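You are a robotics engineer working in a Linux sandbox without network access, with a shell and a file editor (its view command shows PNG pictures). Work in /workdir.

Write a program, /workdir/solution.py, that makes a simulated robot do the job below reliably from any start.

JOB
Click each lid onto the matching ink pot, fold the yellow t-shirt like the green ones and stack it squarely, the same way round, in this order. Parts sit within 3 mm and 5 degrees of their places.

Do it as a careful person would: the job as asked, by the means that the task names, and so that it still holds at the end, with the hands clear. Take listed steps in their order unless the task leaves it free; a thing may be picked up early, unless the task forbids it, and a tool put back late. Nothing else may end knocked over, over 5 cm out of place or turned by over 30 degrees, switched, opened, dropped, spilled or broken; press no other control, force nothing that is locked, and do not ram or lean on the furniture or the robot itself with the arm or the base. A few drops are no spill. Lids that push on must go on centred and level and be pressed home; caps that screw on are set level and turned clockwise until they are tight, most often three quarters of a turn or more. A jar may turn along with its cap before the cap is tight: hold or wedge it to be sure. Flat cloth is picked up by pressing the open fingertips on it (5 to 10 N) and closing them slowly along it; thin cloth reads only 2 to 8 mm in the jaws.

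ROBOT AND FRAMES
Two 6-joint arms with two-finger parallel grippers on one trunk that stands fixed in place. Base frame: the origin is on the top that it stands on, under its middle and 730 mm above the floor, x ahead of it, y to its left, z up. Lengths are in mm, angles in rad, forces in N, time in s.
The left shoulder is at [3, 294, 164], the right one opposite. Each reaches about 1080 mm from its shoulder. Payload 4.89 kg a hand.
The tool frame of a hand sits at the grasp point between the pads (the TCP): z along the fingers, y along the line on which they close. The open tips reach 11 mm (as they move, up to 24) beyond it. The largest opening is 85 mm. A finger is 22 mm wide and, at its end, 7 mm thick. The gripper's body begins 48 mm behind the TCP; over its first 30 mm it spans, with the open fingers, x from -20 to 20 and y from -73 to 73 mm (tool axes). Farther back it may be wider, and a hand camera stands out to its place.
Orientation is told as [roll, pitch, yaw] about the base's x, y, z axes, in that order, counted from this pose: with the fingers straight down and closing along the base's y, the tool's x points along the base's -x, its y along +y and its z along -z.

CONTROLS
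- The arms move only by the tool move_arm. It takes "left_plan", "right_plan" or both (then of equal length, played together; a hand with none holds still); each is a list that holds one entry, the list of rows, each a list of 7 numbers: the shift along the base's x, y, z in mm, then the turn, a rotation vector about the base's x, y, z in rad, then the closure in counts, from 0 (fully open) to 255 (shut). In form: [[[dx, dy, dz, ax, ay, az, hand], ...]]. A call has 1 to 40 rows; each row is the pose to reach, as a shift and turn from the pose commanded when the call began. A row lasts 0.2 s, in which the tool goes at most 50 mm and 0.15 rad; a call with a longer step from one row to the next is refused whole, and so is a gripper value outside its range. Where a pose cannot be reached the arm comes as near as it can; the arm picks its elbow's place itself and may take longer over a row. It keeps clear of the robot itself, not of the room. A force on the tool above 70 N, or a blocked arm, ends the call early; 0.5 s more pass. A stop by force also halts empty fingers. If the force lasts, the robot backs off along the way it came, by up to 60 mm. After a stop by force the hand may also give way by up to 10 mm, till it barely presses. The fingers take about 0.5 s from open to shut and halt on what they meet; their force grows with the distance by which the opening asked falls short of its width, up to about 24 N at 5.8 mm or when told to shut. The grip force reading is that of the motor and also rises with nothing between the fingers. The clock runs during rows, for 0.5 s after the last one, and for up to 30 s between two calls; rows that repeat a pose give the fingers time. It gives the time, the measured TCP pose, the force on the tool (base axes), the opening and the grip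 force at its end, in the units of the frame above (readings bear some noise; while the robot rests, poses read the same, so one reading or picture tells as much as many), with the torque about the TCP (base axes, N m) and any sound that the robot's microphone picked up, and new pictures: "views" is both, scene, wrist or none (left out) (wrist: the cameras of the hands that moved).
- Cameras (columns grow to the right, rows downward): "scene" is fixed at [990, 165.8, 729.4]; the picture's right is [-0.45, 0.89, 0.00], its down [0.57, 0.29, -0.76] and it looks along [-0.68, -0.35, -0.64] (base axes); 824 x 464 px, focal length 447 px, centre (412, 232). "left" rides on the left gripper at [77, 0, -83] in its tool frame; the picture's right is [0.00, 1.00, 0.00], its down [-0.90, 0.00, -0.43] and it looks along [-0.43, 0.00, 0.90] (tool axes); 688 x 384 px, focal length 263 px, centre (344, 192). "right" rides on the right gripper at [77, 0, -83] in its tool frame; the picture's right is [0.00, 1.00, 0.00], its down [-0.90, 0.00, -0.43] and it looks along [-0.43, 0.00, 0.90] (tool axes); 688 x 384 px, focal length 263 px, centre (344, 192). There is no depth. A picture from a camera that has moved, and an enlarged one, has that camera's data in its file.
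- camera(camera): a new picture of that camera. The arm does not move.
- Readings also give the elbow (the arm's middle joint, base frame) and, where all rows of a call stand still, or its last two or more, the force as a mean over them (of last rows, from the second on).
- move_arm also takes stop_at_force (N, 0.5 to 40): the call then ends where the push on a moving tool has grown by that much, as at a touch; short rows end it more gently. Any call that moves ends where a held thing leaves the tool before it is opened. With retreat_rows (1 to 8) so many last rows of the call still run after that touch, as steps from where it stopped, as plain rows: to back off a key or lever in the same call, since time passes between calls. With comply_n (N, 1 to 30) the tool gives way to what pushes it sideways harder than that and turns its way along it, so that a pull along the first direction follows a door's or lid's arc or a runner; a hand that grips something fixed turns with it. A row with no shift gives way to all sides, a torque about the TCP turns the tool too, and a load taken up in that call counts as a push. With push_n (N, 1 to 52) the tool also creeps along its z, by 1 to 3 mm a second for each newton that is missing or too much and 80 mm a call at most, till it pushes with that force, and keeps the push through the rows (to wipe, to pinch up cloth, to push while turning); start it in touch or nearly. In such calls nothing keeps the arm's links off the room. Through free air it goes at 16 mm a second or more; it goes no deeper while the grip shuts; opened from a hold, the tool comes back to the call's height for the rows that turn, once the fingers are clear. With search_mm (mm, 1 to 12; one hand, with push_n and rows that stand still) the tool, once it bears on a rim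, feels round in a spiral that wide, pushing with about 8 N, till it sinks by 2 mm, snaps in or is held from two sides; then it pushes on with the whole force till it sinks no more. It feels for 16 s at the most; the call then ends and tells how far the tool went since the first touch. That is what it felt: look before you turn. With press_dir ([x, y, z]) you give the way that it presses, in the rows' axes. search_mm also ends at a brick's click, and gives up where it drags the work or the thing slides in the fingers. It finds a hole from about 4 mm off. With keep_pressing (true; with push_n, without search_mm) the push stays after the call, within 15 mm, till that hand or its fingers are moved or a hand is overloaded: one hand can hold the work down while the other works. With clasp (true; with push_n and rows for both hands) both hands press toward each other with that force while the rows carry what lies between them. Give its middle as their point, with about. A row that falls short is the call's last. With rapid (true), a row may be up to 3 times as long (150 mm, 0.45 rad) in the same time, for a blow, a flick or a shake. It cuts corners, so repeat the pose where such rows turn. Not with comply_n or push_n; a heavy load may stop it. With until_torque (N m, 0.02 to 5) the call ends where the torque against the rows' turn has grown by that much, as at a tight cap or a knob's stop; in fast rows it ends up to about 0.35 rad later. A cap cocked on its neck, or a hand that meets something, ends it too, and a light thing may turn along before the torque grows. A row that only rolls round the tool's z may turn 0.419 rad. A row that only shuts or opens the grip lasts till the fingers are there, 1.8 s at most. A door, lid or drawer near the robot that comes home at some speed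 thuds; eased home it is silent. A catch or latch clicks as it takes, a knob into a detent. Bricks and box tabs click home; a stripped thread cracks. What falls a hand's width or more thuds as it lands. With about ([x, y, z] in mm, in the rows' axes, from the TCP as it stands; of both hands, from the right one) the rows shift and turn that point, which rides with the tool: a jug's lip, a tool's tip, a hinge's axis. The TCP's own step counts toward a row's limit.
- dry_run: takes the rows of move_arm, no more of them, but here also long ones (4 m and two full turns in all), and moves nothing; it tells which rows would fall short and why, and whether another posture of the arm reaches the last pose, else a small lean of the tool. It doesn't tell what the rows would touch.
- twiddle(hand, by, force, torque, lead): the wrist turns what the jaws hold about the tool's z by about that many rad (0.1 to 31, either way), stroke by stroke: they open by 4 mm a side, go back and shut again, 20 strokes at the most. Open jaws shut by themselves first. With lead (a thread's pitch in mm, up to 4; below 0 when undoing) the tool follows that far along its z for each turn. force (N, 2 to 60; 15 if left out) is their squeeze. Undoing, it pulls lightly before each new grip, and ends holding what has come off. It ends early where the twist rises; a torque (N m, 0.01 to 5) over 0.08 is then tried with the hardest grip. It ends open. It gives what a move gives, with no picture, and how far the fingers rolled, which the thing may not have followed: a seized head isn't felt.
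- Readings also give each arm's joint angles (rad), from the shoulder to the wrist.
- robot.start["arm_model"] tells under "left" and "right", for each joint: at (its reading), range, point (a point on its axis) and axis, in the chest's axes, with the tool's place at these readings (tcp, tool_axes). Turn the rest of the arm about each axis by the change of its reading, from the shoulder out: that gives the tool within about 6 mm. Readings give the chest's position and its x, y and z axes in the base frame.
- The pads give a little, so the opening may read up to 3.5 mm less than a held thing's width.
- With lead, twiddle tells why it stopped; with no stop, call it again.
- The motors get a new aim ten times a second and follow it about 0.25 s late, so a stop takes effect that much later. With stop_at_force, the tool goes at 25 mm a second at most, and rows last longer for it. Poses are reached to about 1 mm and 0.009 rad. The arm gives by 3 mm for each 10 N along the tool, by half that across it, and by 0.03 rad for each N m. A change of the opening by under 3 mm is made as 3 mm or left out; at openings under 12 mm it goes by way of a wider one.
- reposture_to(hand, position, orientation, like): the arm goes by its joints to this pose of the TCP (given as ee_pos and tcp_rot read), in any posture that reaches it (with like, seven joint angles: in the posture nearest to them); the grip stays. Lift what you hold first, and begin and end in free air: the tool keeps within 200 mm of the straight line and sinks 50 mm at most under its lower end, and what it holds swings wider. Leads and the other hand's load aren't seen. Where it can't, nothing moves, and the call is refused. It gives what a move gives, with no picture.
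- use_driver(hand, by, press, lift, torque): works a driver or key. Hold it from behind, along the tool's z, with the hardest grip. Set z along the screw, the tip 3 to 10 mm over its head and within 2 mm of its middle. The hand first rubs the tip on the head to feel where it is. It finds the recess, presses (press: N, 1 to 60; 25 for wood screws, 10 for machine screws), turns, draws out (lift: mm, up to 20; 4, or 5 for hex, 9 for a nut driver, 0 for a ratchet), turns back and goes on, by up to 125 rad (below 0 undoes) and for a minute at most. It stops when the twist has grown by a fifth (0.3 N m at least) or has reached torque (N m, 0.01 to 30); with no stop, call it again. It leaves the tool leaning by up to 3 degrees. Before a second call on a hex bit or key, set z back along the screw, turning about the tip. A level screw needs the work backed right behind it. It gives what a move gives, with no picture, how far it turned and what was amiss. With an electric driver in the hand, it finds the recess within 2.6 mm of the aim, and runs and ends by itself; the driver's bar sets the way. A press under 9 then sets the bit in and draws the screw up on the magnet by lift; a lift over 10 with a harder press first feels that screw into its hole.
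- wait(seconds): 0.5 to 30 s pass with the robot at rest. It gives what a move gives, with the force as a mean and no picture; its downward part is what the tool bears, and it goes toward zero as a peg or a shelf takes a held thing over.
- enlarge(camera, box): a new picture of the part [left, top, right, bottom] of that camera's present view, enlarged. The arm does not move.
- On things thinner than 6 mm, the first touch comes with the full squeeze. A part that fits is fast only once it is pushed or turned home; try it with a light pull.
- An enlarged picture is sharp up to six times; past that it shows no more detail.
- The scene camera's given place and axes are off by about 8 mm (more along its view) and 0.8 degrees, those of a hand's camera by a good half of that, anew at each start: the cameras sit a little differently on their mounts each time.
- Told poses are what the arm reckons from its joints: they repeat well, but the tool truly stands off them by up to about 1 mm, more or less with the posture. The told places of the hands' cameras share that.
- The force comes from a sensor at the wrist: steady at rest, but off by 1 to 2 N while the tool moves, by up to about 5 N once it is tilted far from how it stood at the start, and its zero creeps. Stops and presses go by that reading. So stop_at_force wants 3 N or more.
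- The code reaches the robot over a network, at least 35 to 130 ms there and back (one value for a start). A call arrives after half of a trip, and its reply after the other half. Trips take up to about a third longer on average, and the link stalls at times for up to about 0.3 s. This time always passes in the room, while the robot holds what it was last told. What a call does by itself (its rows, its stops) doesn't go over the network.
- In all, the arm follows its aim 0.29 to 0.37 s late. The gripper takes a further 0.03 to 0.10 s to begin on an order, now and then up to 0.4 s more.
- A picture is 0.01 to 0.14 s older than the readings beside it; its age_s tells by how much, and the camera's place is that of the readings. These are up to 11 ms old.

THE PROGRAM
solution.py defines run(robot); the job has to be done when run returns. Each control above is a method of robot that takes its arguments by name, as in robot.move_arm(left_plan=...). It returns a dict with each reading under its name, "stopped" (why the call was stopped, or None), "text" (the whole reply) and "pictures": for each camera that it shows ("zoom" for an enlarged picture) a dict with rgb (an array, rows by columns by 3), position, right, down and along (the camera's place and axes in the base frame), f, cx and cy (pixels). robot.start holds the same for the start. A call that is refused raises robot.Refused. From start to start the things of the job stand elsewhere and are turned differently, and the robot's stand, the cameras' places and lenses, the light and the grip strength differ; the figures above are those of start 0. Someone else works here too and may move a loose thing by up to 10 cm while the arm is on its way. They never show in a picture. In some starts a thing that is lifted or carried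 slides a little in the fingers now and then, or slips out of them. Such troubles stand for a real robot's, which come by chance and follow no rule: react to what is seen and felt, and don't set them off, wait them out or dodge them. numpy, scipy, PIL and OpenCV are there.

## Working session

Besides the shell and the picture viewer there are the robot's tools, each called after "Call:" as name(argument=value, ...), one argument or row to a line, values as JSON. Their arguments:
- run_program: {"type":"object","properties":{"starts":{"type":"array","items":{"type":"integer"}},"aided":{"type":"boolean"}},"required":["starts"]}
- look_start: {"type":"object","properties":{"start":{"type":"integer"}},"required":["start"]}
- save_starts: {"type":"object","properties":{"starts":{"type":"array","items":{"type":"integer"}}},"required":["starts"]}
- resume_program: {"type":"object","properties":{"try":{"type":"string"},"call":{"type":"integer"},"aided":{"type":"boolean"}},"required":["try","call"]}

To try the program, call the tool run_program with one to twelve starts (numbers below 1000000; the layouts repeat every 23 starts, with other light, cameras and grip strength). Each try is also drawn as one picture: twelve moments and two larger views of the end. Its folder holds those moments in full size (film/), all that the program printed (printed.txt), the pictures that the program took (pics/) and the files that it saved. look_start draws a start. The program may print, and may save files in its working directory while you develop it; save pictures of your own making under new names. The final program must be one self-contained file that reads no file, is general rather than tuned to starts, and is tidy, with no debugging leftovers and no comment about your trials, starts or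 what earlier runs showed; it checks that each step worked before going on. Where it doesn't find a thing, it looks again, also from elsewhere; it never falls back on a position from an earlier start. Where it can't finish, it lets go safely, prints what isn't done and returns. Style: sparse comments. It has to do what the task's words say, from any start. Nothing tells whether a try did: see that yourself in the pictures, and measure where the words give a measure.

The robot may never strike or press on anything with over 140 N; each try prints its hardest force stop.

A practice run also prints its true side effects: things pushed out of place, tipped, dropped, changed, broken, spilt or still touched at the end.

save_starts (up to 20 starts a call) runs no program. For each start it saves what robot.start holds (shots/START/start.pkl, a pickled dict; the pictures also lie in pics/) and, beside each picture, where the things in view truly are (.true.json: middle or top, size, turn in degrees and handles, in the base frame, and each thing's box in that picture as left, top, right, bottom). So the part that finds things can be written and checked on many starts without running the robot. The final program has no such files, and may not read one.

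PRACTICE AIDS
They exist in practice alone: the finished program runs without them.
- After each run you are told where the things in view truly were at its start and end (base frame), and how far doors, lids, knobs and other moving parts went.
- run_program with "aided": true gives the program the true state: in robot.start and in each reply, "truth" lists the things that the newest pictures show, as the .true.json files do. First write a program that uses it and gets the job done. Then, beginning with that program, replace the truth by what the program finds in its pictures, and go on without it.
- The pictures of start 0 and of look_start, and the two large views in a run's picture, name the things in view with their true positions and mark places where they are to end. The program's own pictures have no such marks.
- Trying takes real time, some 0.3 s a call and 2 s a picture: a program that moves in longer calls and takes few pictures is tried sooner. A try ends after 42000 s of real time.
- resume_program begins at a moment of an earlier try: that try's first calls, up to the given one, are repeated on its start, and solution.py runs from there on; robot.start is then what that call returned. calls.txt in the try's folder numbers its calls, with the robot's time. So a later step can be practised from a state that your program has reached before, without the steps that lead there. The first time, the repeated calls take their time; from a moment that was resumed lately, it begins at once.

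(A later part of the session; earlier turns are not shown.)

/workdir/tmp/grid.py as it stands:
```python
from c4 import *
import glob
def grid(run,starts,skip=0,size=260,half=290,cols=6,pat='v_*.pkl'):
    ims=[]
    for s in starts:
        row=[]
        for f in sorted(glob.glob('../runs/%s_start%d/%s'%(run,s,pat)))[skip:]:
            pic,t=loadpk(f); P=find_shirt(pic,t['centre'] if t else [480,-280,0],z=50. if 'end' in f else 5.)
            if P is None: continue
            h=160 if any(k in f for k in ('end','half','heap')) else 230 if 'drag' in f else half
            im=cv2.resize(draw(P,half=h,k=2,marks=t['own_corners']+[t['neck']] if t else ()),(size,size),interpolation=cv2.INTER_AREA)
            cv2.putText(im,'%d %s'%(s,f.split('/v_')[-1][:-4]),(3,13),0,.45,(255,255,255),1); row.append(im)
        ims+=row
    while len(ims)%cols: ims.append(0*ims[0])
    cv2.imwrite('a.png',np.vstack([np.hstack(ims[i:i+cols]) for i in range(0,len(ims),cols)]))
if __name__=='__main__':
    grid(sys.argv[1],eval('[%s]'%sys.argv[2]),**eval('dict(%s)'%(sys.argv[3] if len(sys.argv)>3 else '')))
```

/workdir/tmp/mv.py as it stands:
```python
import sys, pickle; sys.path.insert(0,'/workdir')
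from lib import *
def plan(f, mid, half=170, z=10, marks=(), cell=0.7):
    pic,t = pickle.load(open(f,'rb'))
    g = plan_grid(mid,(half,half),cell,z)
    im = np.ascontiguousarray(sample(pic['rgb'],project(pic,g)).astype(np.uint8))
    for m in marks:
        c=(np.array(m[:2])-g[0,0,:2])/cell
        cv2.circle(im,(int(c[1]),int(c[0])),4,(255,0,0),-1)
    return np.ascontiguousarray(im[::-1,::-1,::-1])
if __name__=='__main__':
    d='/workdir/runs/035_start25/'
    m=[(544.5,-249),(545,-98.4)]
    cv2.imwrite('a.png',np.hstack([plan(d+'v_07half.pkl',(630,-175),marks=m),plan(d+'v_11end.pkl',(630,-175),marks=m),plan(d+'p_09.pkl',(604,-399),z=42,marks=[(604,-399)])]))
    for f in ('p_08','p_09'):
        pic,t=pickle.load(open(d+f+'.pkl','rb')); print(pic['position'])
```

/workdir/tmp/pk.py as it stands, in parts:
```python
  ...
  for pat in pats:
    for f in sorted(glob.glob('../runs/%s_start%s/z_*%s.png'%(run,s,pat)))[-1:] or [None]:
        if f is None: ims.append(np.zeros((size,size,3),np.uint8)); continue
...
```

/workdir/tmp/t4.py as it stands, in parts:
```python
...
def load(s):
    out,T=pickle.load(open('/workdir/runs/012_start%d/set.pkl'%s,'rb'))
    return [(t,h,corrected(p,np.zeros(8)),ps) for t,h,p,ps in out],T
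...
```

```bash
cd /workdir && cat src/a_geo.py
```

```text
import re
from functools import partial

import cv2
import numpy as np
from scipy import ndimage
from scipy.optimize import least_squares, linear_sum_assignment
from scipy.spatial.transform import Rotation
from scipy.stats import theilslopes

HANDS = ("left", "right")
OTHER = {"left": "right", "right": "left"}
Z = np.array([0.0, 0.0, 1.0])
DOWN = np.diag([-1.0, 1.0, -1.0])
CAM_AT = np.array([77.0, 0.0, -83.0])
CAM_TILT = 0.4435


class Unfinished(Exception):
    pass


# ---------------------------------------------------------------- geometry

def norm(v):
    return np.linalg.norm(v, axis=-1)


def dot(a, b):
    return (a * b).sum(-1)


def unit(v):
    v = np.asarray(v, float)
    return v / np.maximum(norm(v), 1e-9)[..., None]


def wrap(a, period=2 * np.pi):
    return (a + period / 2) % period - period / 2


def at(p, z):
    return np.array([p[0], p[1], z], float)


def heading(v):
    return float(np.arctan2(v[1], v[0]))


def level(angle):
    return np.array([np.cos(angle), np.sin(angle), 0.0])


def turn(v):
    return Rotation.from_rotvec(v).as_matrix()


def rotvec(m):
    return Rotation.from_matrix(m).as_rotvec()


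def tool(yaw=0.0, pitch=0.0, roll=0.0):
    return Rotation.from_euler("xyz", [roll, pitch, yaw]).as_matrix() @ DOWN


def lean(r, toward, angle):
    """The tool tipped so that its fingers point more toward a level direction."""
    return turn(unit(np.cross(at(toward, 0), Z)) * angle) @ r


def tip_to(normal):
    """The smallest rotation that takes the vertical to a direction."""
    x, y, z = normal
    return np.array([[1 - x * x / (1 + z), -x * y / (1 + z), x], [-x * y / (1 + z), 1 - y * y / (1 + z), y], [-x, -y, z]])


def counts(width):
    return float(np.clip(255 * (1 - width / 85.0), 0, 255))


def project(pic, points):
    d = np.asarray(points, float) - pic["position"]
    u = np.stack([d @ pic["right"], d @ pic["down"]], -1) / np.maximum(d @ pic["along"], 1e-3)[..., None]
    return pic["f"] * u * (1 + pic["bend"] * np.minimum(dot(u, u), 3))[..., None] + [pic["cx"], pic["cy"]]


def on_plane(pic, pixels, z):
    u = seen = (np.asarray(pixels, float) - [pic["cx"], pic["cy"]]) / pic["f"]
    for _ in range(3):
        u = seen / (1 + pic["bend"] * np.minimum(dot(u, u), 3))[..., None]
    d = pic["along"] + u[..., :1] * pic["right"] + u[..., 1:] * pic["down"]
    return pic["position"] + d * (z - pic["position"][2]) / np.minimum(d[..., 2:], -1e-6)


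def corrected(pic, error):
    """A picture's camera data, put right for how the camera sits on its mount and for its lens."""
    axes = np.stack([pic["right"], pic["down"], pic["along"]], 1)
    right, down, along = (axes @ turn(error[3:6])).T
    return {**pic, "position": pic["position"] + axes @ error[:3], "right": right, "down": down, "along": along,
            "f": pic["f"] * (1 + error[6]), "bend": pic.get("bend", 0.0) + error[7]}


# ---------------------------------------------------------------- the arms' shape

UPPER, FORE, OFFSET, WRIST, FLANGE = 425.0, 392.2, 134.0, 100.0, 242.0
BASES = {"left": np.array([60.0, 420.0, 164.0]), "right": np.array([60.0, -420.0, 164.0])}
SIDE = {"left": -1.0, "right": 1.0}
LIMITS = np.array([[-2.92, -1.6, 0.2, -1.1, 0.3, -2.98], [2.92, 1.9, 2.8, 4.7, 2.85, 2.98]])
# base, shoulder, upper arm, elbow, forearm, three wrist links, knuckles, camera, fingers
RADII = np.array([66.0, 62, 52, 58, 42, 44, 42, 46, 34, 24, 18])
MAST = (np.array([[0, 0, 0], [0, 0, 0], [-60, 0, 75]], float), np.array([[0, 0, 1200], [0, 0, 45], [35, 0, 75]], float),
        np.array([18.0, 42, 32]))
PARKING = (-2.8, -2.1, -1.4, -0.7, 0.0, 0.7)
MAST_ROOM = np.array([15.0, 15, 30, 18, 18, 15, 15, 15, 15, 15])[:, None]


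def joints(hand, p, r):
    """Joint angles for tool poses; NaN where a pose is out of reach."""
    side, z = SIDE[hand], r[..., 2]
    w = p - FLANGE * z - BASES[hand]
    with np.errstate(invalid="ignore"):
        base = wrap(np.arctan2(w[..., 1], w[..., 0]) - side * np.arcsin(OFFSET / norm(w[..., :2])))
        out = np.stack([np.cos(base), np.sin(base), 0 * base], -1)
        across = np.cross(Z, out)
        link = unit(np.cross(z, across))
        u, v = dot(w - WRIST * link, out), w[..., 2] - WRIST * link[..., 2]
        elbow = np.arccos((u * u + v * v - UPPER ** 2 - FORE ** 2) / (2 * UPPER * FORE))
        shoulder = np.arctan2(u, v) - np.arctan2(FORE * np.sin(elbow), UPPER + FORE * np.cos(elbow))
        bend = 1.8 + wrap(shoulder + elbow - np.arctan2(dot(link, out), link[..., 2]) + np.pi / 2 - 1.8)
        swing = np.arccos(np.clip(side * dot(z, across), -1, 1))
    roll = np.arctan2(dot(link, r[..., 1]), -dot(link, r[..., 0]))
    return np.stack([side * base, shoulder, elbow, bend, swing, side * roll], -1)


def limbs(hand, q):
    """For rows of joint angles: the TCP, the tool axes and the arm as capsules (ends, ends, radii)."""
    side = SIDE[hand]
    base, shoulder, elbow, bend, swing, roll = np.atleast_2d(q).T[..., None]
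    out = np.concatenate([np.cos(base), side * np.sin(base), 0 * base], -1)
    n = side * np.cross(Z, out)

    def aim(angle):
        return np.sin(angle) * out + np.cos(angle) * Z

    foot = BASES[hand] + 0 * out
    knee = foot + UPPER * aim(shoulder)
    wrist = knee + FORE * aim(shoulder + elbow)
    link = aim(shoulder + elbow - bend + np.pi / 2)
    z = np.cos(swing) * n + np.sin(swing) * side * np.cross(n, link)
    x = -np.cos(roll) * link - side * np.sin(roll) * np.cross(z, link)
    y = np.cross(z, x)
    centre = wrist + OFFSET * n + WRIST * link
    p = centre + FLANGE * z
    ends = [(foot - 150 * Z, foot + 15 * Z), (foot + 40 * n, foot + 160 * n), (foot + 138 * n, knee + 138 * n),
            (knee + 20 * n, knee + 150 * n), (knee + 7 * n, wrist + 7 * n), (wrist - 10 * n, wrist + 130 * n),
            (wrist + OFFSET * n - 15 * link, centre), (centre - 20 * z, p - 110 * z),
            (p - 35 * y - 70 * z, p + 35 * y - 70 * z), (p - 50 * x - 100 * z, p + 80 * x - 100 * z),
            (p - 50 * z, p + 5 * z)]
    first, second = (np.stack(e, 1) for e in zip(*ends))
    return p, np.stack([x, y, z], -1), (first, second, RADII)


def part(capsules, which):
    return capsules[0][..., which, :], capsules[1][..., which, :], capsules[2][which]


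def gaps(first, second):
    """Distances between the surfaces of every capsule of one set and every capsule of another."""
    a, b = (e[..., :, None, :] for e in first[:2])
    c, d = (e[..., None, :, :] for e in second[:2])
    u, v, w = b - a, d - c, a - c
    uu, vv, uv, uw, vw = dot(u, u), dot(v, v), dot(u, v), dot(u, w), dot(v, w)
    s = np.clip((uv * vw - vv * uw) / (uu * vv - uv ** 2 + 1e-6), 0, 1)
    t = np.clip((uv * s + vw) / vv, 0, 1)
    s = np.clip((uv * t - uw) / uu, 0, 1)
    return norm(w + s[..., None] * u - t[..., None] * v) - first[2][:, None] - second[2]


def lowest(body):
    return np.minimum(body[0], body[1])[:, 3:, 2] - RADII[3:]


def room(hand, q, other=None, floor=None):
    """Spare clearance of each row of joint angles, in mm; below zero the posture is not to be used."""
    q = np.atleast_2d(q)
    body = limbs(hand, q)[2]
    fixed = part(limbs(OTHER[hand], np.zeros(6))[2], [0])
    spare = [300 * np.minimum(q - LIMITS[0], LIMITS[1] - q),
             gaps(part(body, slice(7, None)), part(body, slice(0, 3))) - 50,
             gaps(part(body, [8, 9]), part(body, [4])) - [[42], [15]],
             gaps(part(body, [4, 5, 6]), part(body, [0, 1])) - 42,
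             gaps(part(body, slice(1, None)), MAST) - MAST_ROOM,
             gaps(part(body, slice(1, None)), fixed if other is None else limbs(OTHER[hand], other)[2]) - 24]
    spare.append(lowest(body)[:, :-1] - 8 if floor is None else lowest(body) - floor)
    spare.append(UPPER * np.sin(q[:, 1]) + FORE * np.sin(q[:, 1] + q[:, 2])
                 + WRIST * np.cos(q[:, 1] + q[:, 2] - q[:, 3]) - 60)
    return np.nan_to_num(np.min([s.reshape(len(q), -1).min(1) for s in spare], 0), nan=-999.0)


def parked(angle):
    return np.array([angle, -0.35, 1.2, 0.85, np.pi / 2, 0.0])


def between(first, second, step=45.0, spin=0.14):
    """Poses along the straight way from one pose to another, without the first."""
    (p0, r0), (p1, r1) = first, second
    w = rotvec(r1 @ r0.T)
    n = int(np.ceil(max(norm(p1 - p0) / step, norm(w) / spin, 1)))
    f = np.arange(1, n + 1)[:, None] / n
    return p0 + f * (p1 - p0), turn(f * w) @ r0


def free_way(hand, start, goal, other):
    """Poses that lead from start to goal clear of the robot and above the things on the table, or None."""
    q0, q1 = joints(hand, *start), joints(hand, *goal)
    ends = np.array([q0, q1])
    if np.isnan(q1).any():
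        return None
    if np.isnan(q0).any():
        return between(start, goal)
    floor = min(lowest(limbs(hand, ends)[2]).min() - 25, 130)
    need = min(room(hand, ends, other).min() - 3, 8)

    def clear(q):
        return np.abs(np.diff(q, axis=0)).max() < 0.2 and room(hand, q, other, floor).min() >= need

    def line(a, b):
        return np.linspace(a, b, int(np.abs(b - a).max() / 0.025) + 2)

    ways = [np.vstack([q0, joints(hand, *between(start, goal, 10.0, 0.03))]), line(q0, q1)]
    q = next((w for w in ways if clear(w)), None)
    rng = np.random.default_rng(0)
    for spread in np.linspace(0.1, 0.9, 12):
        if q is not None:
            break
        middle = (q0 + q1) / 2
        via = middle + (parked(0) - middle) * rng.random((150, 1)) * [0, 1, 1, 1, 1, 0] + rng.normal(0, spread, (150, 6))
        via = via[room(hand, via, other, floor) > need]
        via = via[np.argsort(norm(via - q0) + norm(via - q1))][:30]
        leave = [v for v in via if clear(line(q0, v))][:8]
        enter = [v for v in via if clear(line(v, q1))][:8]
        pairs = sorted(((a, b) for a in leave for b in enter),
                       key=lambda ab: norm(ab[0] - q0) + norm(ab[1] - ab[0]) + norm(q1 - ab[1]))
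        q = next((np.vstack([line(q0, a), line(a, b), line(b, q1)]) for a, b in pairs if clear(line(a, b))), None)
    if q is None:
        return None
    p, r, _ = limbs(hand, q)
    rows = [0]
    for i in range(2, len(q)):
        if norm(p[i] - p[rows[-1]]) > 47 or norm(rotvec(r[i] @ r[rows[-1]].T)) > 0.142:
            rows.append(i - 1)
    rows = rows[1:] + [len(q) - 1]
    return p[rows], r[rows]


# ---------------------------------------------------------------- moving and looking

class Arms:
    def __init__(self, robot):
        self.robot, self.last = robot, robot.start
        self.grip = {h: counts(self.width(h)) for h in HANDS}
        self.aim = {h: self.pose(h) for h in HANDS}
        self.mount = {camera: np.zeros(8) for camera in (*HANDS, "scene")}
        self.short, self.refused, self.sounds = False, [], []

    def pos(self, hand):
        return np.array(self.last[hand + "_ee_pos"], float)

    def rot(self, hand):
        return tool(*self.last[hand + "_tcp_rot"][::-1])

    def pose(self, hand):
        return self.pos(hand), self.rot(hand)

    def angles(self, hand):
        return np.delete(self.last[hand + "_joint angles"], 2)

    def width(self, hand):
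        return self.last[hand + "_grip_width"]

    def force(self, hand):
        return np.array(self.last[hand + "_force"], float)

    def heard(self, sound):
        return any(sound in line for line in self.sounds)

    def rows(self, hand, path):
        p0, r0 = self.aim[hand]
        return [[[*map(float, p - p0), *map(float, rotvec(r @ r0.T)), float(g)] for p, r, g in path]]

    def possible(self, paths):
        """Whether the arms can follow some rows from where they stand; a posture that they can't take is noted."""
        text = self.robot.dry_run(**{hand + "_plan": self.rows(hand, path) for hand, path in paths.items()})["text"]
        short = re.findall(r"(left|right) hand would fall short: row (\d+)", text)
        short and say('dry', text[:330])  # dev
        self.refused += [(hand, np.nan_to_num(joints(hand, *paths[hand][int(row) - 1][:2]))) for hand, row in short]
        return not short

    def follow(self, paths, **options):
        """Plays one (position, axes, grip) a row for each hand named; true if all rows were played."""
        n = max(len(path) for path in paths.values())
        for first in range(0, n, 40):
            plans = {}
            for hand, path in paths.items():
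                path = (list(path) + [path[-1]] * (n - len(path)))[first:first + 40]
                plans[hand + "_plan"] = self.rows(hand, path)
                *self.aim[hand], self.grip[hand] = path[-1]
            self.last = self.robot.move_arm(**plans, **options)
            self.short = "out of reach" in self.last["text"]
            self.sounds += [line for line in self.last["text"].splitlines() if line.startswith("heard")]
            ended = self.short or bool(self.last["stopped"])
            for hand in paths:
                if f"{hand} hand out of reach" in self.last["text"]:
                    self.refused.append((hand, np.nan_to_num(joints(hand, *self.aim[hand]))))
                p, r = self.pose(hand)
                force = self.force(hand)
                if ended or "push_n" in options or norm(p - self.aim[hand][0]) > 4 + 0.5 * norm(force):
                    self.aim[hand] = (p - 0.2 * force - 0.15 * (force @ r[:, 2]) * r[:, 2], r)
            if ended:
                return False
        return True

    def route(self, goals, step=45.0, spin=0.14):
        """Rows for straight moves in step; goals maps a hand to a list of (position, axes, grip), None keeping one."""
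        paths = {h: [] for h in goals}
        now = {h: (*self.aim[h], self.grip[h]) for h in goals}
        for k in range(max(len(way) for way in goals.values())):
            legs = {}
            for h, way in goals.items():
                goal = (*way[min(k, len(way) - 1)], None, None)
                legs[h] = [now[h][i] if goal[i] is None else goal[i] for i in range(3)]
            n = max(len(between(now[h][:2], legs[h][:2], step, spin)[0]) for h in goals)
            for h, (p, r, g) in legs.items():
                p0, r0, _ = now[h]
                w = rotvec(r @ r0.T)
                paths[h] += [(p0 + (p - p0) * i / n, turn(w * i / n) @ r0, g) for i in range(1, n + 1)]
                now[h] = (p, r, g)
        return paths

    def go(self, hand, *way, step=45.0, **options):
        return self.follow(self.route({hand: way}, step), **options)

    def travel(self, hand, p, r, grip=None):
        """Goes through free air, parking the other arm where it is in the way."""
        other = OTHER[hand]
        for _ in range(3):
            way = None
            if room(hand, joints(hand, p, r), self.angles(other))[0] > -8:
                way = free_way(hand, self.aim[hand], (p, r), self.angles(other))
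            if way is None:
                self.make_way(hand, joints(hand, p, r)[None])
                way = free_way(hand, self.aim[hand], (p, r), self.angles(other))
            if way is None:
                return False
            if self.follow({hand: [(*pose, self.grip[hand] if grip is None else grip) for pose in zip(*way)]}):
                return True
            if not self.short:
                return False
            self.go(hand, (self.pos(hand) + 50 * Z,))
        return False

    def travel_both(self, goals):
        """Brings the hands to their (position, axes, grip), at once where their ways stay apart."""
        if len(goals) == 2:
            ways = {h: free_way(h, self.aim[h], goal[:2], None) for h, goal in goals.items()}
            if all(way is not None for way in ways.values()):
                n = max(len(way[0]) for way in ways.values())
                q = {h: joints(h, *way)[np.minimum(np.arange(n), len(way[0]) - 1)] for h, way in ways.items()}
                apart = gaps(limbs("left", q["left"])[2], limbs("right", q["right"])[2]).min((1, 2))
                if apart.min() > min(60, apart[0] - 5, apart[-1] - 5) and self.follow(
                        {h: [(*pose, self.grip[h] if goals[h][2] is None else goals[h][2]) for pose in zip(*way)]
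                         for h, way in ways.items()}):
                    return True
        order = sorted(goals, key=lambda h: -room(h, joints(h, *goals[h][:2]), self.angles(OTHER[h]))[0])
        for hand in order * 2:
            if norm(self.aim[hand][0] - goals[hand][0]) > 3 or norm(rotvec(self.aim[hand][1] @ goals[hand][1].T)) > 0.03 or goals[hand][2] not in (None, self.grip[hand]):
                if not self.travel(hand, *goals[hand]):
                    return False
        return True

    def make_way(self, hand, q):
        """Parks the other arm where it leaves most room for these postures."""
        other = OTHER[hand]
        now = self.angles(other)

        def merit(angle):
            return min(room(hand, q, parked(angle)).min(), 40) - 3 * abs(angle - now[0])

        for angle in sorted(PARKING, key=merit, reverse=True)[:3]:
            p, r, _ = limbs(other, parked(angle))
            way = free_way(other, self.aim[other], (p[0], r[0]), self.angles(hand))
            if way is not None:
                return self.follow({other: [(*pose, self.grip[other]) for pose in zip(*way)]})
        return False

    def rate(self, hand, p, r, targets=None):
        """Costs of choices, each a row of poses, with the other arm where it stands or parked.

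        With targets, the hand's camera has to see the first of them from the first pose, and should see the rest."""
        q = joints(hand, p, np.broadcast_to(r, p.shape + (3,)))
        costs = np.full((1 + len(PARKING), len(q)), np.inf)
        fit = room(hand, q.reshape(-1, 6)).reshape(len(q), -1).min(1) > -6
        if not fit.any():
            return costs[0], costs[0]
        q = q[fit]
        if targets is not None:
            tcp, axes, body = limbs(hand, q[:, 0])
            ends = np.atleast_2d(targets) + 40 * Z
            sight = (*np.broadcast_arrays((tcp + axes @ CAM_AT)[:, None], ends), np.full(len(ends), 25.0))
            own = np.minimum(gaps(sight, part(body, slice(0, 6))).min(2), gaps(sight, MAST).min(2))
        for k, other in enumerate([self.angles(OTHER[hand])] + [parked(a) for a in PARKING]):
            spare = room(hand, q.reshape(-1, 6), other).reshape(len(q), -1).min(1)
            cost = 0.4 * (k > 0)
            if targets is not None:
                clear = np.minimum(own, gaps(sight, limbs(OTHER[hand], other)[2]).min(2))
                spare = np.minimum(spare, clear[:, 0])
                cost = cost + 12 * np.clip(-clear / 25, 0, 1).mean(1)
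            costs[k, fit] = np.where(spare > -6, (np.maximum(20 - spare, 0) / 12) ** 2, np.inf) + cost
        costs[:, fit] += 0.06 * np.abs(q[:, 0] - self.angles(hand)).sum(1)
        for angles in (angles for which, angles in self.refused if which == hand):
            costs[:, fit] += 5 * np.exp(-(norm(q - angles).min(1) / 0.25) ** 2)
        return costs.min(0), costs.argmin(0)

    def enter(self, hand, p, r, parking, grip=None):
        """Goes to a pose that rate() has approved, the other arm parked as it asked."""
        goals = {hand: (p, r, grip)}
        if parking:
            spot, axes, _ = limbs(OTHER[hand], parked(PARKING[parking - 1]))
            goals = {OTHER[hand]: (spot[0], axes[0], None), **goals}
        return self.travel_both(goals)

    def view(self, target, distance, hands=HANDS, slant=0.0, side=0.0, spin=None, radius=0.0):
        """Aims a hand's camera at a target, if it can from straight above or at a slant; gives the hand or None.

        With a radius, so much around the target is kept clear of the arms and of the opened fingers."""
        tips = [tip_to(Z * np.cos(slant) + level(side) * np.sin(slant))]
        tips += [tip_to(Z * np.cos(a) + level(b) * np.sin(a)) for a in (0.25, 0.5, 0.75) for b in np.arange(8) * np.pi / 4]
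        yaws = np.arange(12) * np.pi / 6
        r = np.array([tip @ tool(yaw, CAM_TILT - 0.15 * (radius > 0)) for tip in tips for yaw in yaws])
        back = np.repeat([tip[:, 2] for tip in tips], len(yaws), 0)
        p = target + distance * back - r @ CAM_AT
        wish = 4 * norm(back - back[0]) + (0 if spin is None else 0.7 * np.tile(np.abs(wrap(yaws - spin)), len(tips)))
        targets = [target] + [target + radius * level(a) for a in yaws if radius]
        choices = []
        for rank, hand in enumerate(hands):
            cost, parking = self.rate(hand, p[:, None], r[:, None], targets)
            cost = cost + wish + 0.5 * rank
            choices += [(cost[i], hand, i, parking[i]) for i in np.argsort(cost)[:3] if np.isfinite(cost[i])]
        for _, hand, i, parking in sorted(choices):
            if self.enter(hand, p[i], r[i], parking, 0.0 if radius else None):
                return hand
        return None

    def picture(self, camera, box=None):
        if box is None:
            pic = self.robot.camera(camera=camera)["pictures"][camera]
        else:
            pic = self.robot.enlarge(camera=camera, box=[int(v) for v in box])["pictures"]["zoom"]
        return corrected(pic, self.mount[camera])

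    def close_up(self, hand, target, half):
        """An enlarged picture of what lies within some mm of a point."""
        p, r = self.pose(hand)
        lens = {"position": p + r @ CAM_AT, "right": r[:, 1], "along": r @ [-np.sin(CAM_TILT), 0, np.cos(CAM_TILT)],
                "down": r @ [-np.cos(CAM_TILT), 0, -np.sin(CAM_TILT)], "f": 263.0, "cx": 344.0, "cy": 192.0}
        lens = corrected(lens, self.mount[hand])
        size = np.clip(263 * half / max((target - lens["position"]) @ lens["along"], 50), 32, 192) * np.array([688 / 384, 1])
        middle = np.clip(project(lens, target), size, [688, 384] - size)
        return self.picture(hand, np.round([*(middle - size), *(middle + size)]))
```

```bash
cd /workdir/tmp && cat en.py sm.py sq.py lg.sh; python en.py 037 end 330; ls ../runs | tail -15
```

```text
# en.py RUN tag : last picture with this tag for every start, with the pile's outline
from mv import *
import glob,re
run,tag=sys.argv[1:3]; H=int(sys.argv[3]) if len(sys.argv)>3 else 250; which=int(sys.argv[4]) if len(sys.argv)>4 else -1
ims=[]
for d in sorted(glob.glob('../runs/%s_start*'%run),key=lambda d:int(d.split('start')[-1])):
    fs=sorted(glob.glob(d+'/v_*%s.pkl'%tag))
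    if not fs: continue
    f=fs[which]; pic,t=pickle.load(open(f,'rb')); z=58 if tag=='end' else 10
    c=t[0]['centre'] if t else find_shirt(pic,pic['position'],z=z).middle
    half=160 if tag in('end','half') else 250
    im=plan(f,c[:2],half=half,z=z,cell=2*half/H)[:H,:H].copy()
    cv2.putText(im,'%s n%d z%d'%(d.split('start')[-1],len(fs),t[0]['top_z'] if t else 0),(3,13),0,.45,(255,255,255),1); ims.append(im)
cols=1500//H; ims+=[0*ims[0]]*(-len(ims)%cols)
cv2.imwrite('a.png',np.vstack([np.hstack(ims[i:i+cols]) for i in range(0,len(ims),cols)]))
import re,glob,sys
for d in sorted(glob.glob('/workdir/runs/%s_start*'%sys.argv[1]),key=lambda d:int(d.split('start')[-1])):
    if len(sys.argv)>2 and d.split('start')[-1] not in sys.argv[2].split(','): continue
    out=[]; on=False
    for l in open(d+'/log.txt'):
        w=re.sub(r'array|np.float64|[\[\](){},]',' ',l).split()
        if len(w)<2: continue
        k=w[1]
        if k=='table': on=True; out.append('(%s)'%w[0])
        if not on: continue
        if k=='pinch': out.append('/'.join(re.findall(r"\]\), ([\d.]+)\)",l)))
        elif k=='body': out.append('B%s:%s/%s%s'%(w[2][1:],w[3].rstrip('.'),w[4].rstrip('.'),'P'*(float(w[5])>400)) if float(w[2])>.8 else 'B-')
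        elif k in('draw','forward','span','bulge'): out.append('%s%.0f'%(k[:3],float(w[2])))
        elif k in('strip','bundle'): out.append('%s%.0fx%.0f'%(k[:2],float(w[2]),float(w[3])))
        elif k=='shove': out.append('sh%.0f,%.0f'%(float(w[4]),float(w[5])))
        elif k=='end': out.append('(%s)'%w[0])
        elif k=='note': out.append('_'.join(w[2:]))
        if 'left the tool' in l: out.append('SLIP')
        elif k=='move' and w[2]=='False' and 'grown' not in l and 'touch' not in l and 'push' not in l: out.append('STOP:'+l[l.rfind("['"):][2:70].strip())
        if 'Error' in l or 'Unfinished:' in l: out.append(l.strip()[-70:])
    print(d.split('start')[-1],' '.join(out))
# sq.py RUN start:first:count ... : plan views and peeks in order
from grid import *
import os
ims=[]; H=int(os.environ.get('H',215))
for a in sys.argv[2:]:
    s,first,n=map(int,a.split(':'))
    fs=sorted(glob.glob('../runs/%s_start%d/[vz]_*'%(sys.argv[1],s)),key=lambda f:os.path.basename(f)[2:])
    if os.environ.get('NOZ'): fs=[f for f in fs if '/v_' in f]
    for f in fs[first:first+n]:
        n=os.path.basename(f)
        if n[0]=='z':
            im=cv2.imread(f); h,w=im.shape[:2]; im=im[:,(w-h)//2:(w+h)//2]
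        else:
            pic,t=loadpk(f); P=find_shirt(pic,t['centre'] if t else [480,-280,0],z=5.)
            if P is None: continue
            im=draw(P,half=170 if P.area<50000 else 280,k=2,marks=t['own_corners']+[t['neck']] if t else ())
        im=cv2.resize(im,(H,H),interpolation=cv2.INTER_AREA); cv2.putText(im,'%d %s'%(s,n[2:-4]),(3,13),0,.45,(255,255,255),1); ims.append(im)
cols=1505//H; ims+=[0*ims[0]]*(-len(ims)%cols)
cv2.imwrite('a.png',np.vstack([np.hstack(ims[i:i+cols]) for i in range(0,len(ims),cols)]))
#!/bin/bash
# lg.sh RUN "pattern" [width]
for d in /workdir/runs/$1_start*; do echo "== ${d##*start}: $(grep -E "$2" $d/log.txt | sed -E "s/^\[[0-9]+\] //; s/array|np.float64//g; s/\(\(\[[^]]*\]\), \(\[[^]]*\]\),//g; s/(\.[0-9][0-9])[0-9]+/\1/g; s/[][{}'()]//g; s/ +/ /g; s/left:|right://g" | tr '\n' ';' | cut -c1-${3:-400})"; done
034_start25
035_start25
036_start25
037_start101
037_start102
037_start103
037_start110
037_start112
037_start92
037_start93
037_start94
037_start95
037_start96
037_start98
037_start99
```

View /workdir/tmp/a.png

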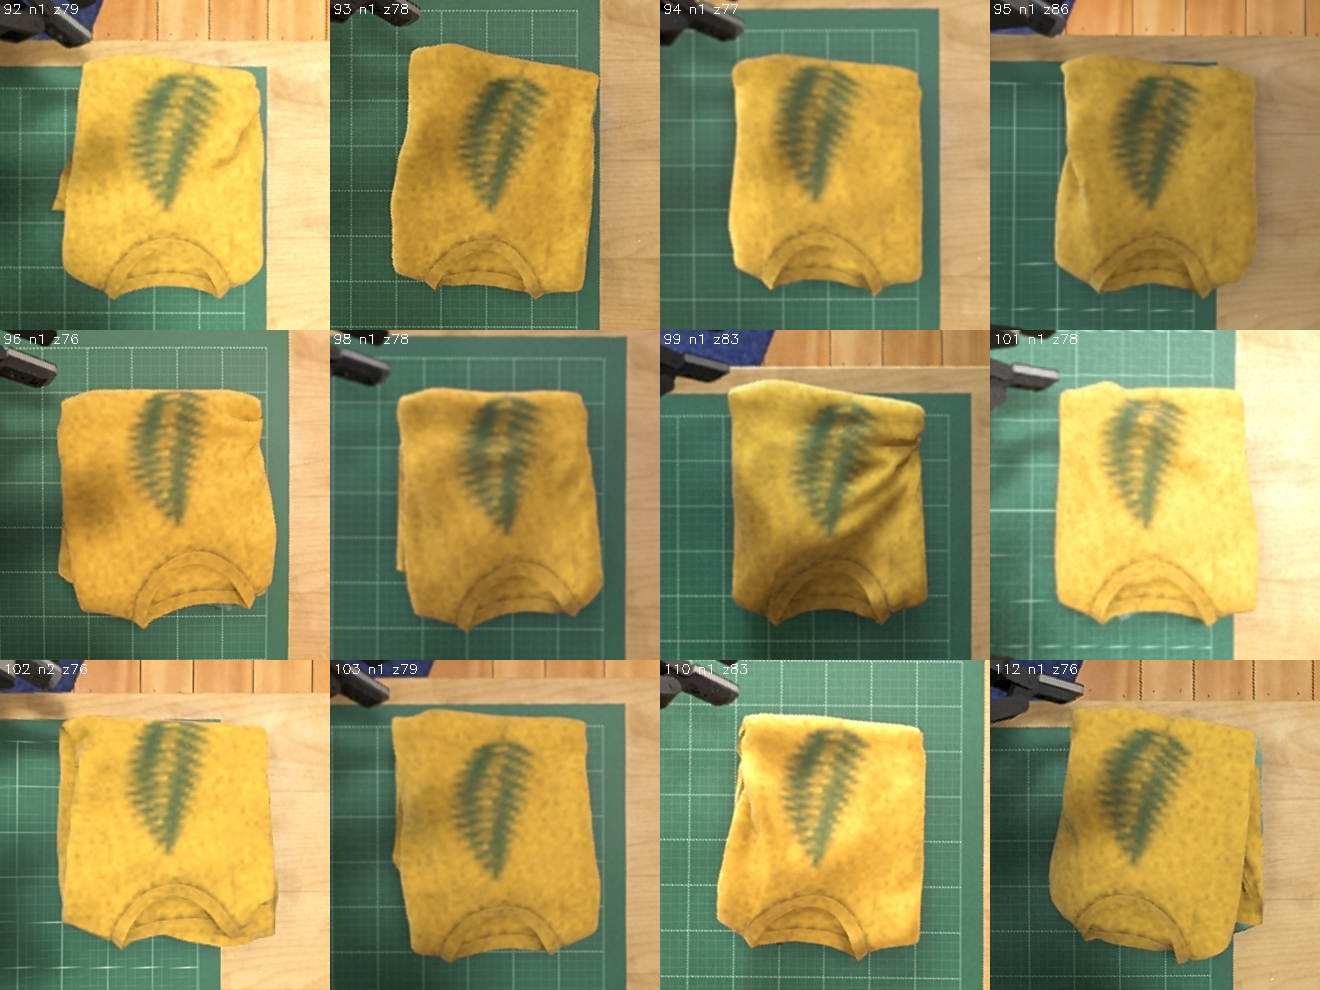

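```bash
cd /workdir/tmp && python en.py 037 half 250 && cp a.png b.png && python en.py 037 side 250 && python - <<'E'
import cv2,numpy as np
a=cv2.imread('a.png');b=cv2.imread('b.png');cv2.imwrite('a.png',np.vstack([a,b]))
E
python sm.py 037; ./lg.sh 037 "truth home" 250
```

```text
92 (312) B- 3.6 B- 4.1/4.4 STOP: spa464 dra252 4.4/3.2 B.99:22/3 for62 2.7/3.2 B.99:11/7 2.7/3.2 2.0/3.2 bul23 2.7 bul15 3.6 bul5 st437x168 4.1/1.5 bu218x182 sh10,180 8.0/7.7 bu232x189 sh-10,-180 (5072)
93 (272) B- 4.3 B- 7.6/7.6 STOP: spa465 dra260 3.6/3.3 B.98:20/4 5.0/3.3 3.6/3.3 bul1 st432x182 2.6/2.3 bu219x192 sh-89,10 sh20,179 5.9/7.6 bu229x188 sh-20,-179 sh90,-10 (4120)
94 (297) B- 8.2 B- 8.2/7.5 STOP: spa456 B- 6.1/4.8 STOP: spa492 B- 4.1/6.1 STOP: spa457 B.99:87/14P 2.4/2.7 STOP:left hand out of reach, approached as far as the arm can: row 10 (ro spa292 B- 3.7/3.1 STOP: spa455 B- 4.8/3.1 STOP: spa459 STOP: B- 4.1/3.1 STOP: spa458 B- 4.1/4.4 STOP: spa364 B.9:31/3 3.7/3.7 STOP: spa491 dra249 5.1/2.7 B.98:15/4 4.4/2.7 3.7/3.1 bul3 st438x181 2.7/5.4 STOP: bu217x181 sh-90,-7 sh-16,199 8.2/7.5 bu221x181 sh2,-181 sh91,1 (8181)
95 (311) B- 4.0 B- 4.0/6.8 STOP: spa456 dra246 4.8/2.8 B.98:20/3 for58 2.0/2.8 B.98:12/5 4.8/3.6 3.2/3.2 bul15 2.8 bul7 st435x175 3.2/4.0 bu217x189 sh-9,160 7.2/7.2 bu222x184 sh9,-160 (5207)
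96 (319) B- 3.6 B- 8.5/4.8 STOP: spa453 dra260 4.0/2.9 B.97:134/3 for164 3.2/3.2 B.97:16/7 4.0 4.0 4.0/3.2 bul5 st440x192 3.2/3.6 bu209x202 sh-60,-5 sh-18,219 8.8/8.1 bu223x201 sh18,-219 sh60,5 (4917)
98 (320) B- 3.6 B- 7.9/7.2 STOP: spa465 dra243 4.0/2.3 B.99:31/5 for61 2.9/3.2 B.0:5/7 4.0/2.9 3.6/3.2 bul1 st444x188 2.9/3.6 bu214x200 sh-30,-3 sh-25,218 7.9/6.8 bu224x190 sh25,-219 sh30,4 (4927)
99 (288) B- 2.8 B- 6.8/5.5 STOP: spa451 dra252 3.2/2.5 B.98:21/3 for56 2.5/2.5 B.98:12/5 2.8/3.2 2.8/3.2 bul2 st433x188 2.8/3.5 bu221x193 sh2,220 8.0/6.8 bu216x181 sh-2,-220 (4549)
101 (330) B- 3.6 B- 4.8/7.6 STOP: spa455 dra260 3.2/2.8 B.94:168/3 for198 3.6/3.6 B.86:119/13 dra279 3.6/2.8 B.85:82/18 3.6/4.1 STOP: spa364 B.96:29/6P 3.2/4.1 STOP: spa512 B- 4.3/3.2 STOP: spa341 B.94:43/20 2.0/2.8 STOP:right hand out of reach, approached as far as the arm can: row 11 (r spa401 B- 5.2/4.1 STOP:right hand out of reach, approached as far as the arm can: row 11 (r spa402 B.99:122/14 dra289 2.8/3.2 B.99:127/14 dra297 for222 3.6/4.3 B.98:117/16 dra281 2.8/2.8 B.99:119/17 4.3/3.6 STOP:stops so far: 2', "stopped in row 8 (left hand): the force on the to spa352 B.91:22/2 8.0/3.2 STOP:stops so far: 2', "stopped in row 15 (left hand): the force on the t spa486 dra198 2.8/2.8 B.0:10/4 2.8/3.2 3.2/3.6 bul3 st439x185 3.2/2.0 bu216x191 sh-119,-12 sh-16,159 8.4/6.9 bu222x186 sh11,-149 sh107,8 (8728)
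102 (304) B- 3.2 B- 4.8/8.0 STOP: spa460 dra260 3.2/3.5 B.99:45/10 dra125 for86 2.6/3.8 B.0:40/12 dra119 2.9/2.9 B.0:16/4 for111 3.2/3.5 B.99:9/6 2.9/3.2 3.2/1.9 bul5 st440x191 1.9/1.6 bu220x206 sh-5,120 4.8/6.1 bu226x214 6.1/5.1 bu214x202 sh5,-120 (5841)
103 (300) B- 4.0 B- 7.6/4.3 STOP: spa460 dra260 2.9/2.2 B.98:21/4 4.3/3.2 2.9/2.5 bul4 st432x194 2.2/2.5 bu226x198 sh-10,160 6.1/6.5 bu235x188 sh10,-160 (4290)
110 (299) B- 4.7 B- 5.5/4.7 STOP: spa457 dra260 3.1/2.3 B.95:164/17 for190 1.2/2.7 B.99:36/14 dra115 2.3/2.3 B.99:9/2 3.9/4.3 2.3/2.7 bul6 st439x179 3.1/3.5 bu213x182 sh-90,0 sh0,260 7.0/7.0 bu223x184 sh-0,-261 sh91,-0 (4871)
112 (312) B- 4.8 B- 7.2/6.8 STOP: spa468 B- 6.8/3.2 STOP: spa486 B- 3.6 B- 3.6/5.1 STOP: spa343 B.84:52/36P 5.1/4.4 STOP: spa409 B- 4.4/3.6 STOP:left hand out of reach, approached as far as the arm can: row 10 (ro B- 7.2 B- 3.2/7.6 STOP: spa500 B- 5.1/8.4 STOP: spa404 B.86:133/17 dra106 4.0/2.9 B.93:135/16 2.9/3.2 STOP: spa306 B.94:19/9P 2.9/2.1 STOP: spa309 B.0:13/2 4.0/2.9 B.0:34/5 for50 2.9/3.2 B.0:8/4 2.9/2.9 4.0/2.1 bul7 st433x184 1.5/3.6 bu223x187 sh4,160 6.1/7.2 bu237x195 sh-4,-160 (9182)
== 101: truth home corners 84.0, 123.0, 102.0, -78.0, -84.0, -101.0, -87.0, 104.0 neck 12.5 -100.2 top 78.0 699.0, -602.0, 6.0, 688.0, -604.0, 3.0;
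== 102: truth home corners 100.0, 110.0, 103.0, -84.0, -109.0, -105.0, -96.0, 102.0 neck -6.3 -96.5 top 76.0 484.0, -601.0, 7.0, 483.0, -606.0, 5.0;
== 103: truth home corners 89.0, 116.0, 85.0, -108.0, -97.0, -98.0, -94.0, 104.0 neck -0.3 -111.6 top 79.0 565.0, -550.0, 6.0, 565.0, -556.0, 5.0;
== 110: truth home corners 107.0, -80.0, -89.0, -101.0, -91.0, 106.0, 77.0, 116.0 neck 20.8 -102.7 top 83.0 669.0, -629.0, 1.0, 667.0, -629.0, -1.0;
== 112: truth home corners 106.0, -90.0, -55.0, -111.0, -68.0, 102.0, 104.0, 110.0 neck 35. -114.3 top 77.0 537.0, -633.0, 3.0, 523.0, -629.0, 1.0;
== 92: truth home corners 87.0, 106.0, 98.0, -95.0, -86.0, -95.0, -77.0, 106.0 neck -6. -107. top 79.0 469.0, -608.0, 0.0, 470.0, -609.0, -2.0;
== 93: truth home corners 89.0, -111.0, -91.0, -100.0, -81.0, 108.0, 98.0, 109.0 neck 2.3 -111.9 top 78.0 568.0, -622.0, -6.0, 563.0, -617.0, -7.0;
== 94: truth home corners 95.0, -83.0, -85.0, -103.0, -91.0, 95.0, 76.0, 117.0 neck 10.8 -100.8 top 77.0 657.0, -597.0, 1.0, 647.0, -595.0, -1.0;
== 95: truth home corners 93.0, 112.0, 109.0, -81.0, -73.0, -103.0, -91.0, 96.0 neck 15. -104. top 86.0 484.0, -635.0, 6.0, 483.0, -640.0, 4.0;
== 96: truth home corners 95.0, 112.0, 95.0, -93.0, -87.0, -88.0, -96.0, 98.0 neck -14. -96. top 77.0 672.0, -626.0, 6.0, 668.0, -630.0, 4.0;
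== 98: truth home corners 86.0, 113.0, 94.0, -98.0, -61.0, -112.0, -86.0, 99.0 neck -6.3 -104.5 top 77.0 662.0, -621.0, 7.0, 659.0, -627.0, 5.0;
== 99: truth home corners 96.0, 119.0, 89.0, -88.0, -98.0, -79.0, -93.0, 102.0 neck -3.7 -94.2 top 83.0 618.0, -598.0, 2.0;
```

View /workdir/tmp/a.png

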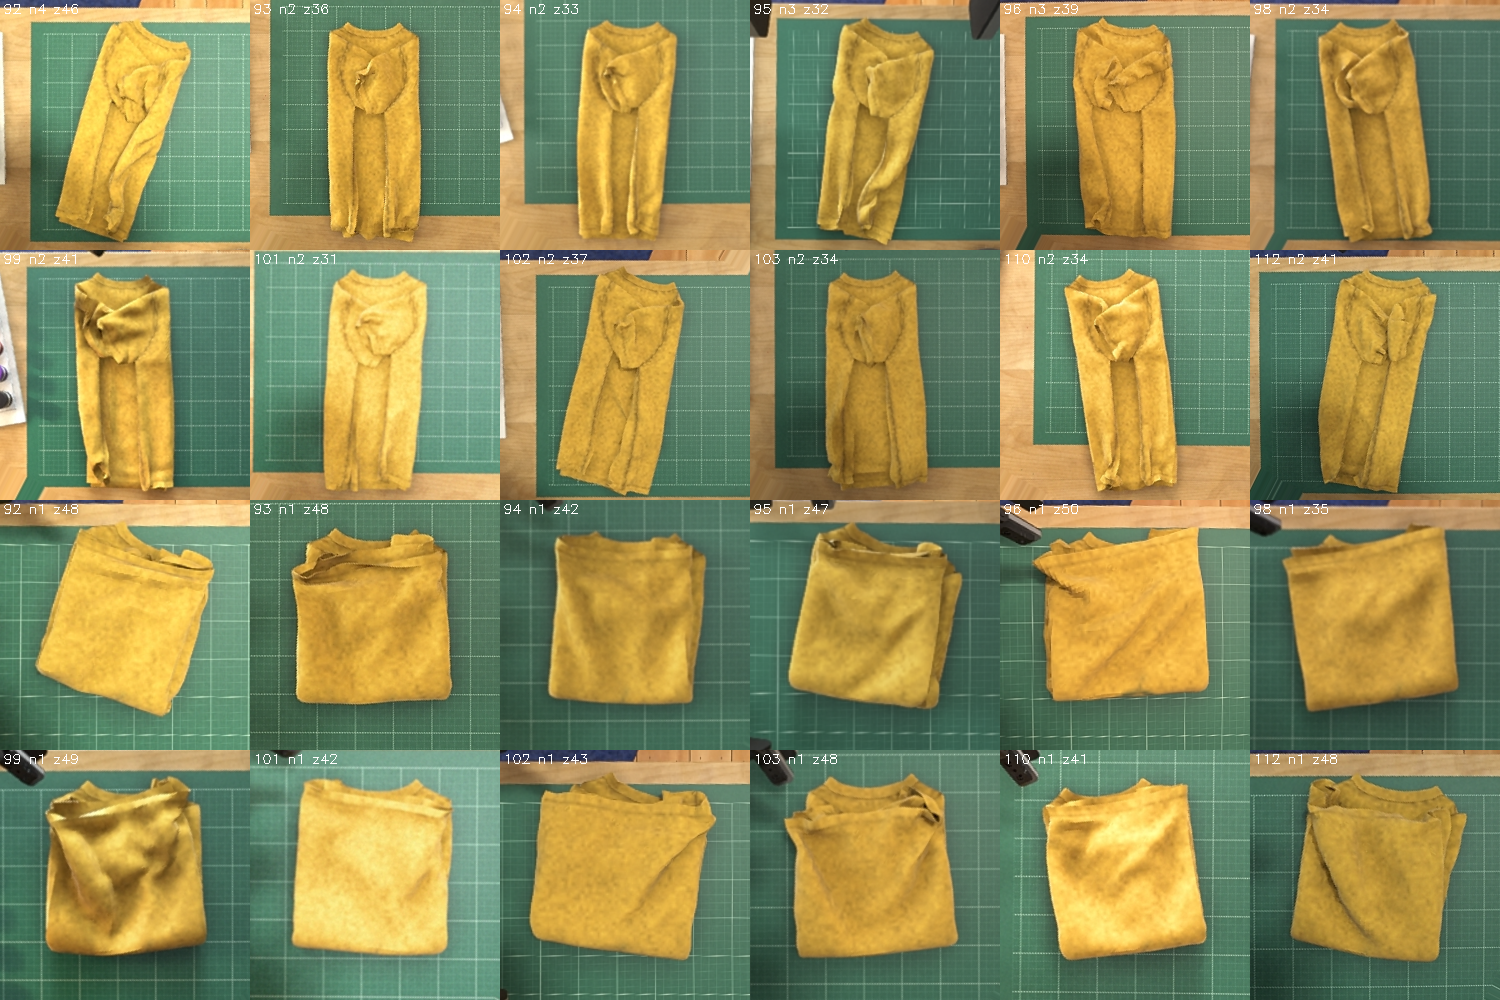

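```bash
cd /workdir/tmp && cat > zz.py <<'E'
# zz.py RUN tag [H] [starts]
import cv2,glob,sys,numpy as np
run,tag=sys.argv[1:3]; H=int(sys.argv[3]) if len(sys.argv)>3 else 250
ims=[]
for d in sorted(glob.glob('../runs/%s_start*'%run),key=lambda d:int(d.split('start')[-1])):
    if len(sys.argv)>4 and d.split('start')[-1] not in sys.argv[4].split(','): continue
    for t in tag.split(','):
        fs=sorted(glob.glob(d+'/z_*%s.png'%t))
        if not fs: continue
        im=cv2.imread(fs[0 if t=='hang' else -1]); h,w=im.shape[:2]; im=cv2.resize(im[:,(w-h)//2:(w+h)//2],(H,H),interpolation=cv2.INTER_AREA)
        cv2.putText(im,d.split('start')[-1],(3,13),0,.45,(255,255,255),1); ims.append(im)
cols=1500//H; ims+=[0*ims[0]]*(-len(ims)%cols)
cv2.imwrite('a.png',np.vstack([np.hstack(ims[i:i+cols]) for i in range(0,len(ims),cols)]))
E
python zz.py 037 halfway,carry,end 245 96,98,99,102,110,112; ls ../runs/037_start112 ../runs/037_start112/film | head -70; python - <<'E'
import json,glob
f=glob.glob('/workdir/shots/0/pics/*scene.true.json')[0]
for t in json.load(open(f)) if isinstance(json.load(open(f)),list) else json.load(open(f))['things']:
    if 'shirt' in t['name']: print(t)
E
```

```text
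../runs/037_start112:
calls.txt
film
film.png
log.txt
p_01.pkl
p_39.pkl
p_40.pkl
pics
printed.txt
solution.py
v_02spread.pkl
v_03spread.pkl
v_05spread.pkl
v_06spread.pkl
v_08spread.pkl
v_09spread.pkl
v_10spread.pkl
v_11spread.pkl
v_12spread.pkl
v_13spread.pkl
v_14spread.pkl
v_16spread.pkl
v_18spread.pkl
v_19spread.pkl
v_20spread.pkl
v_21spread.pkl
v_22spread.pkl
v_24spread.pkl
v_26spread.pkl
v_27spread.pkl
v_28spread.pkl
v_30spread.pkl
v_32spread.pkl
v_33spread.pkl
v_34spread.pkl
v_35side.pkl
v_36side.pkl
v_38half.pkl
v_42end.pkl
z_04hang.png
z_07hang.png
z_15hang.png
z_17hang.png
z_23hang.png
z_25hang.png
z_29hang.png
z_31hang.png
z_37halfway.png
z_41carry.png
z_43end.png

../runs/037_start112/film:
00_0s.png
01_47s.png
02_100s.png
03_132s.png
04_171s.png
05_378s.png
06_447s.png
07_620s.png
08_696s.png
09_818s.png
10_1021s.png
11_1021s.png
{'name': 'yellow t-shirt', 'centre': [176.0, -604.0, 33.0], 'corners': [[222.0, -517.0, 2.0], [87.0, -557.0, 3.0], [133.0, -687.0, 49.0], [279.0, -615.0, 2.0]], 'top_z': 111.0, 'own_corners': [[132.0, -580.0, 1.0], [196.0, -594.0, 1.0], [263.0, -602.0, 1.0], [106.0, -630.0, 1.0]], 'lies_open': 0.18, 'neck': [219.0, -609.0, 40.0], 'box': [274, 144, 337, 199]}
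{'name': 'folded green t-shirt', 'centre': [463.0, -613.0, 31.0], 'size': [189.0, 229.0, 21.0], 'yaw': 87.0, 'tilt': 0, 'foot_top_z': [21.0, 42.0], 'box': [169, 197, 282, 267]}
{'name': 'folded green t-shirt', 'centre': [464.0, -613.0, 10.0], 'size': [189.0, 229.0, 21.0], 'yaw': 84.0, 'tilt': 0, 'foot_top_z': [-2.0, 22.0], 'box': [168, 226, 280, 274]}
```

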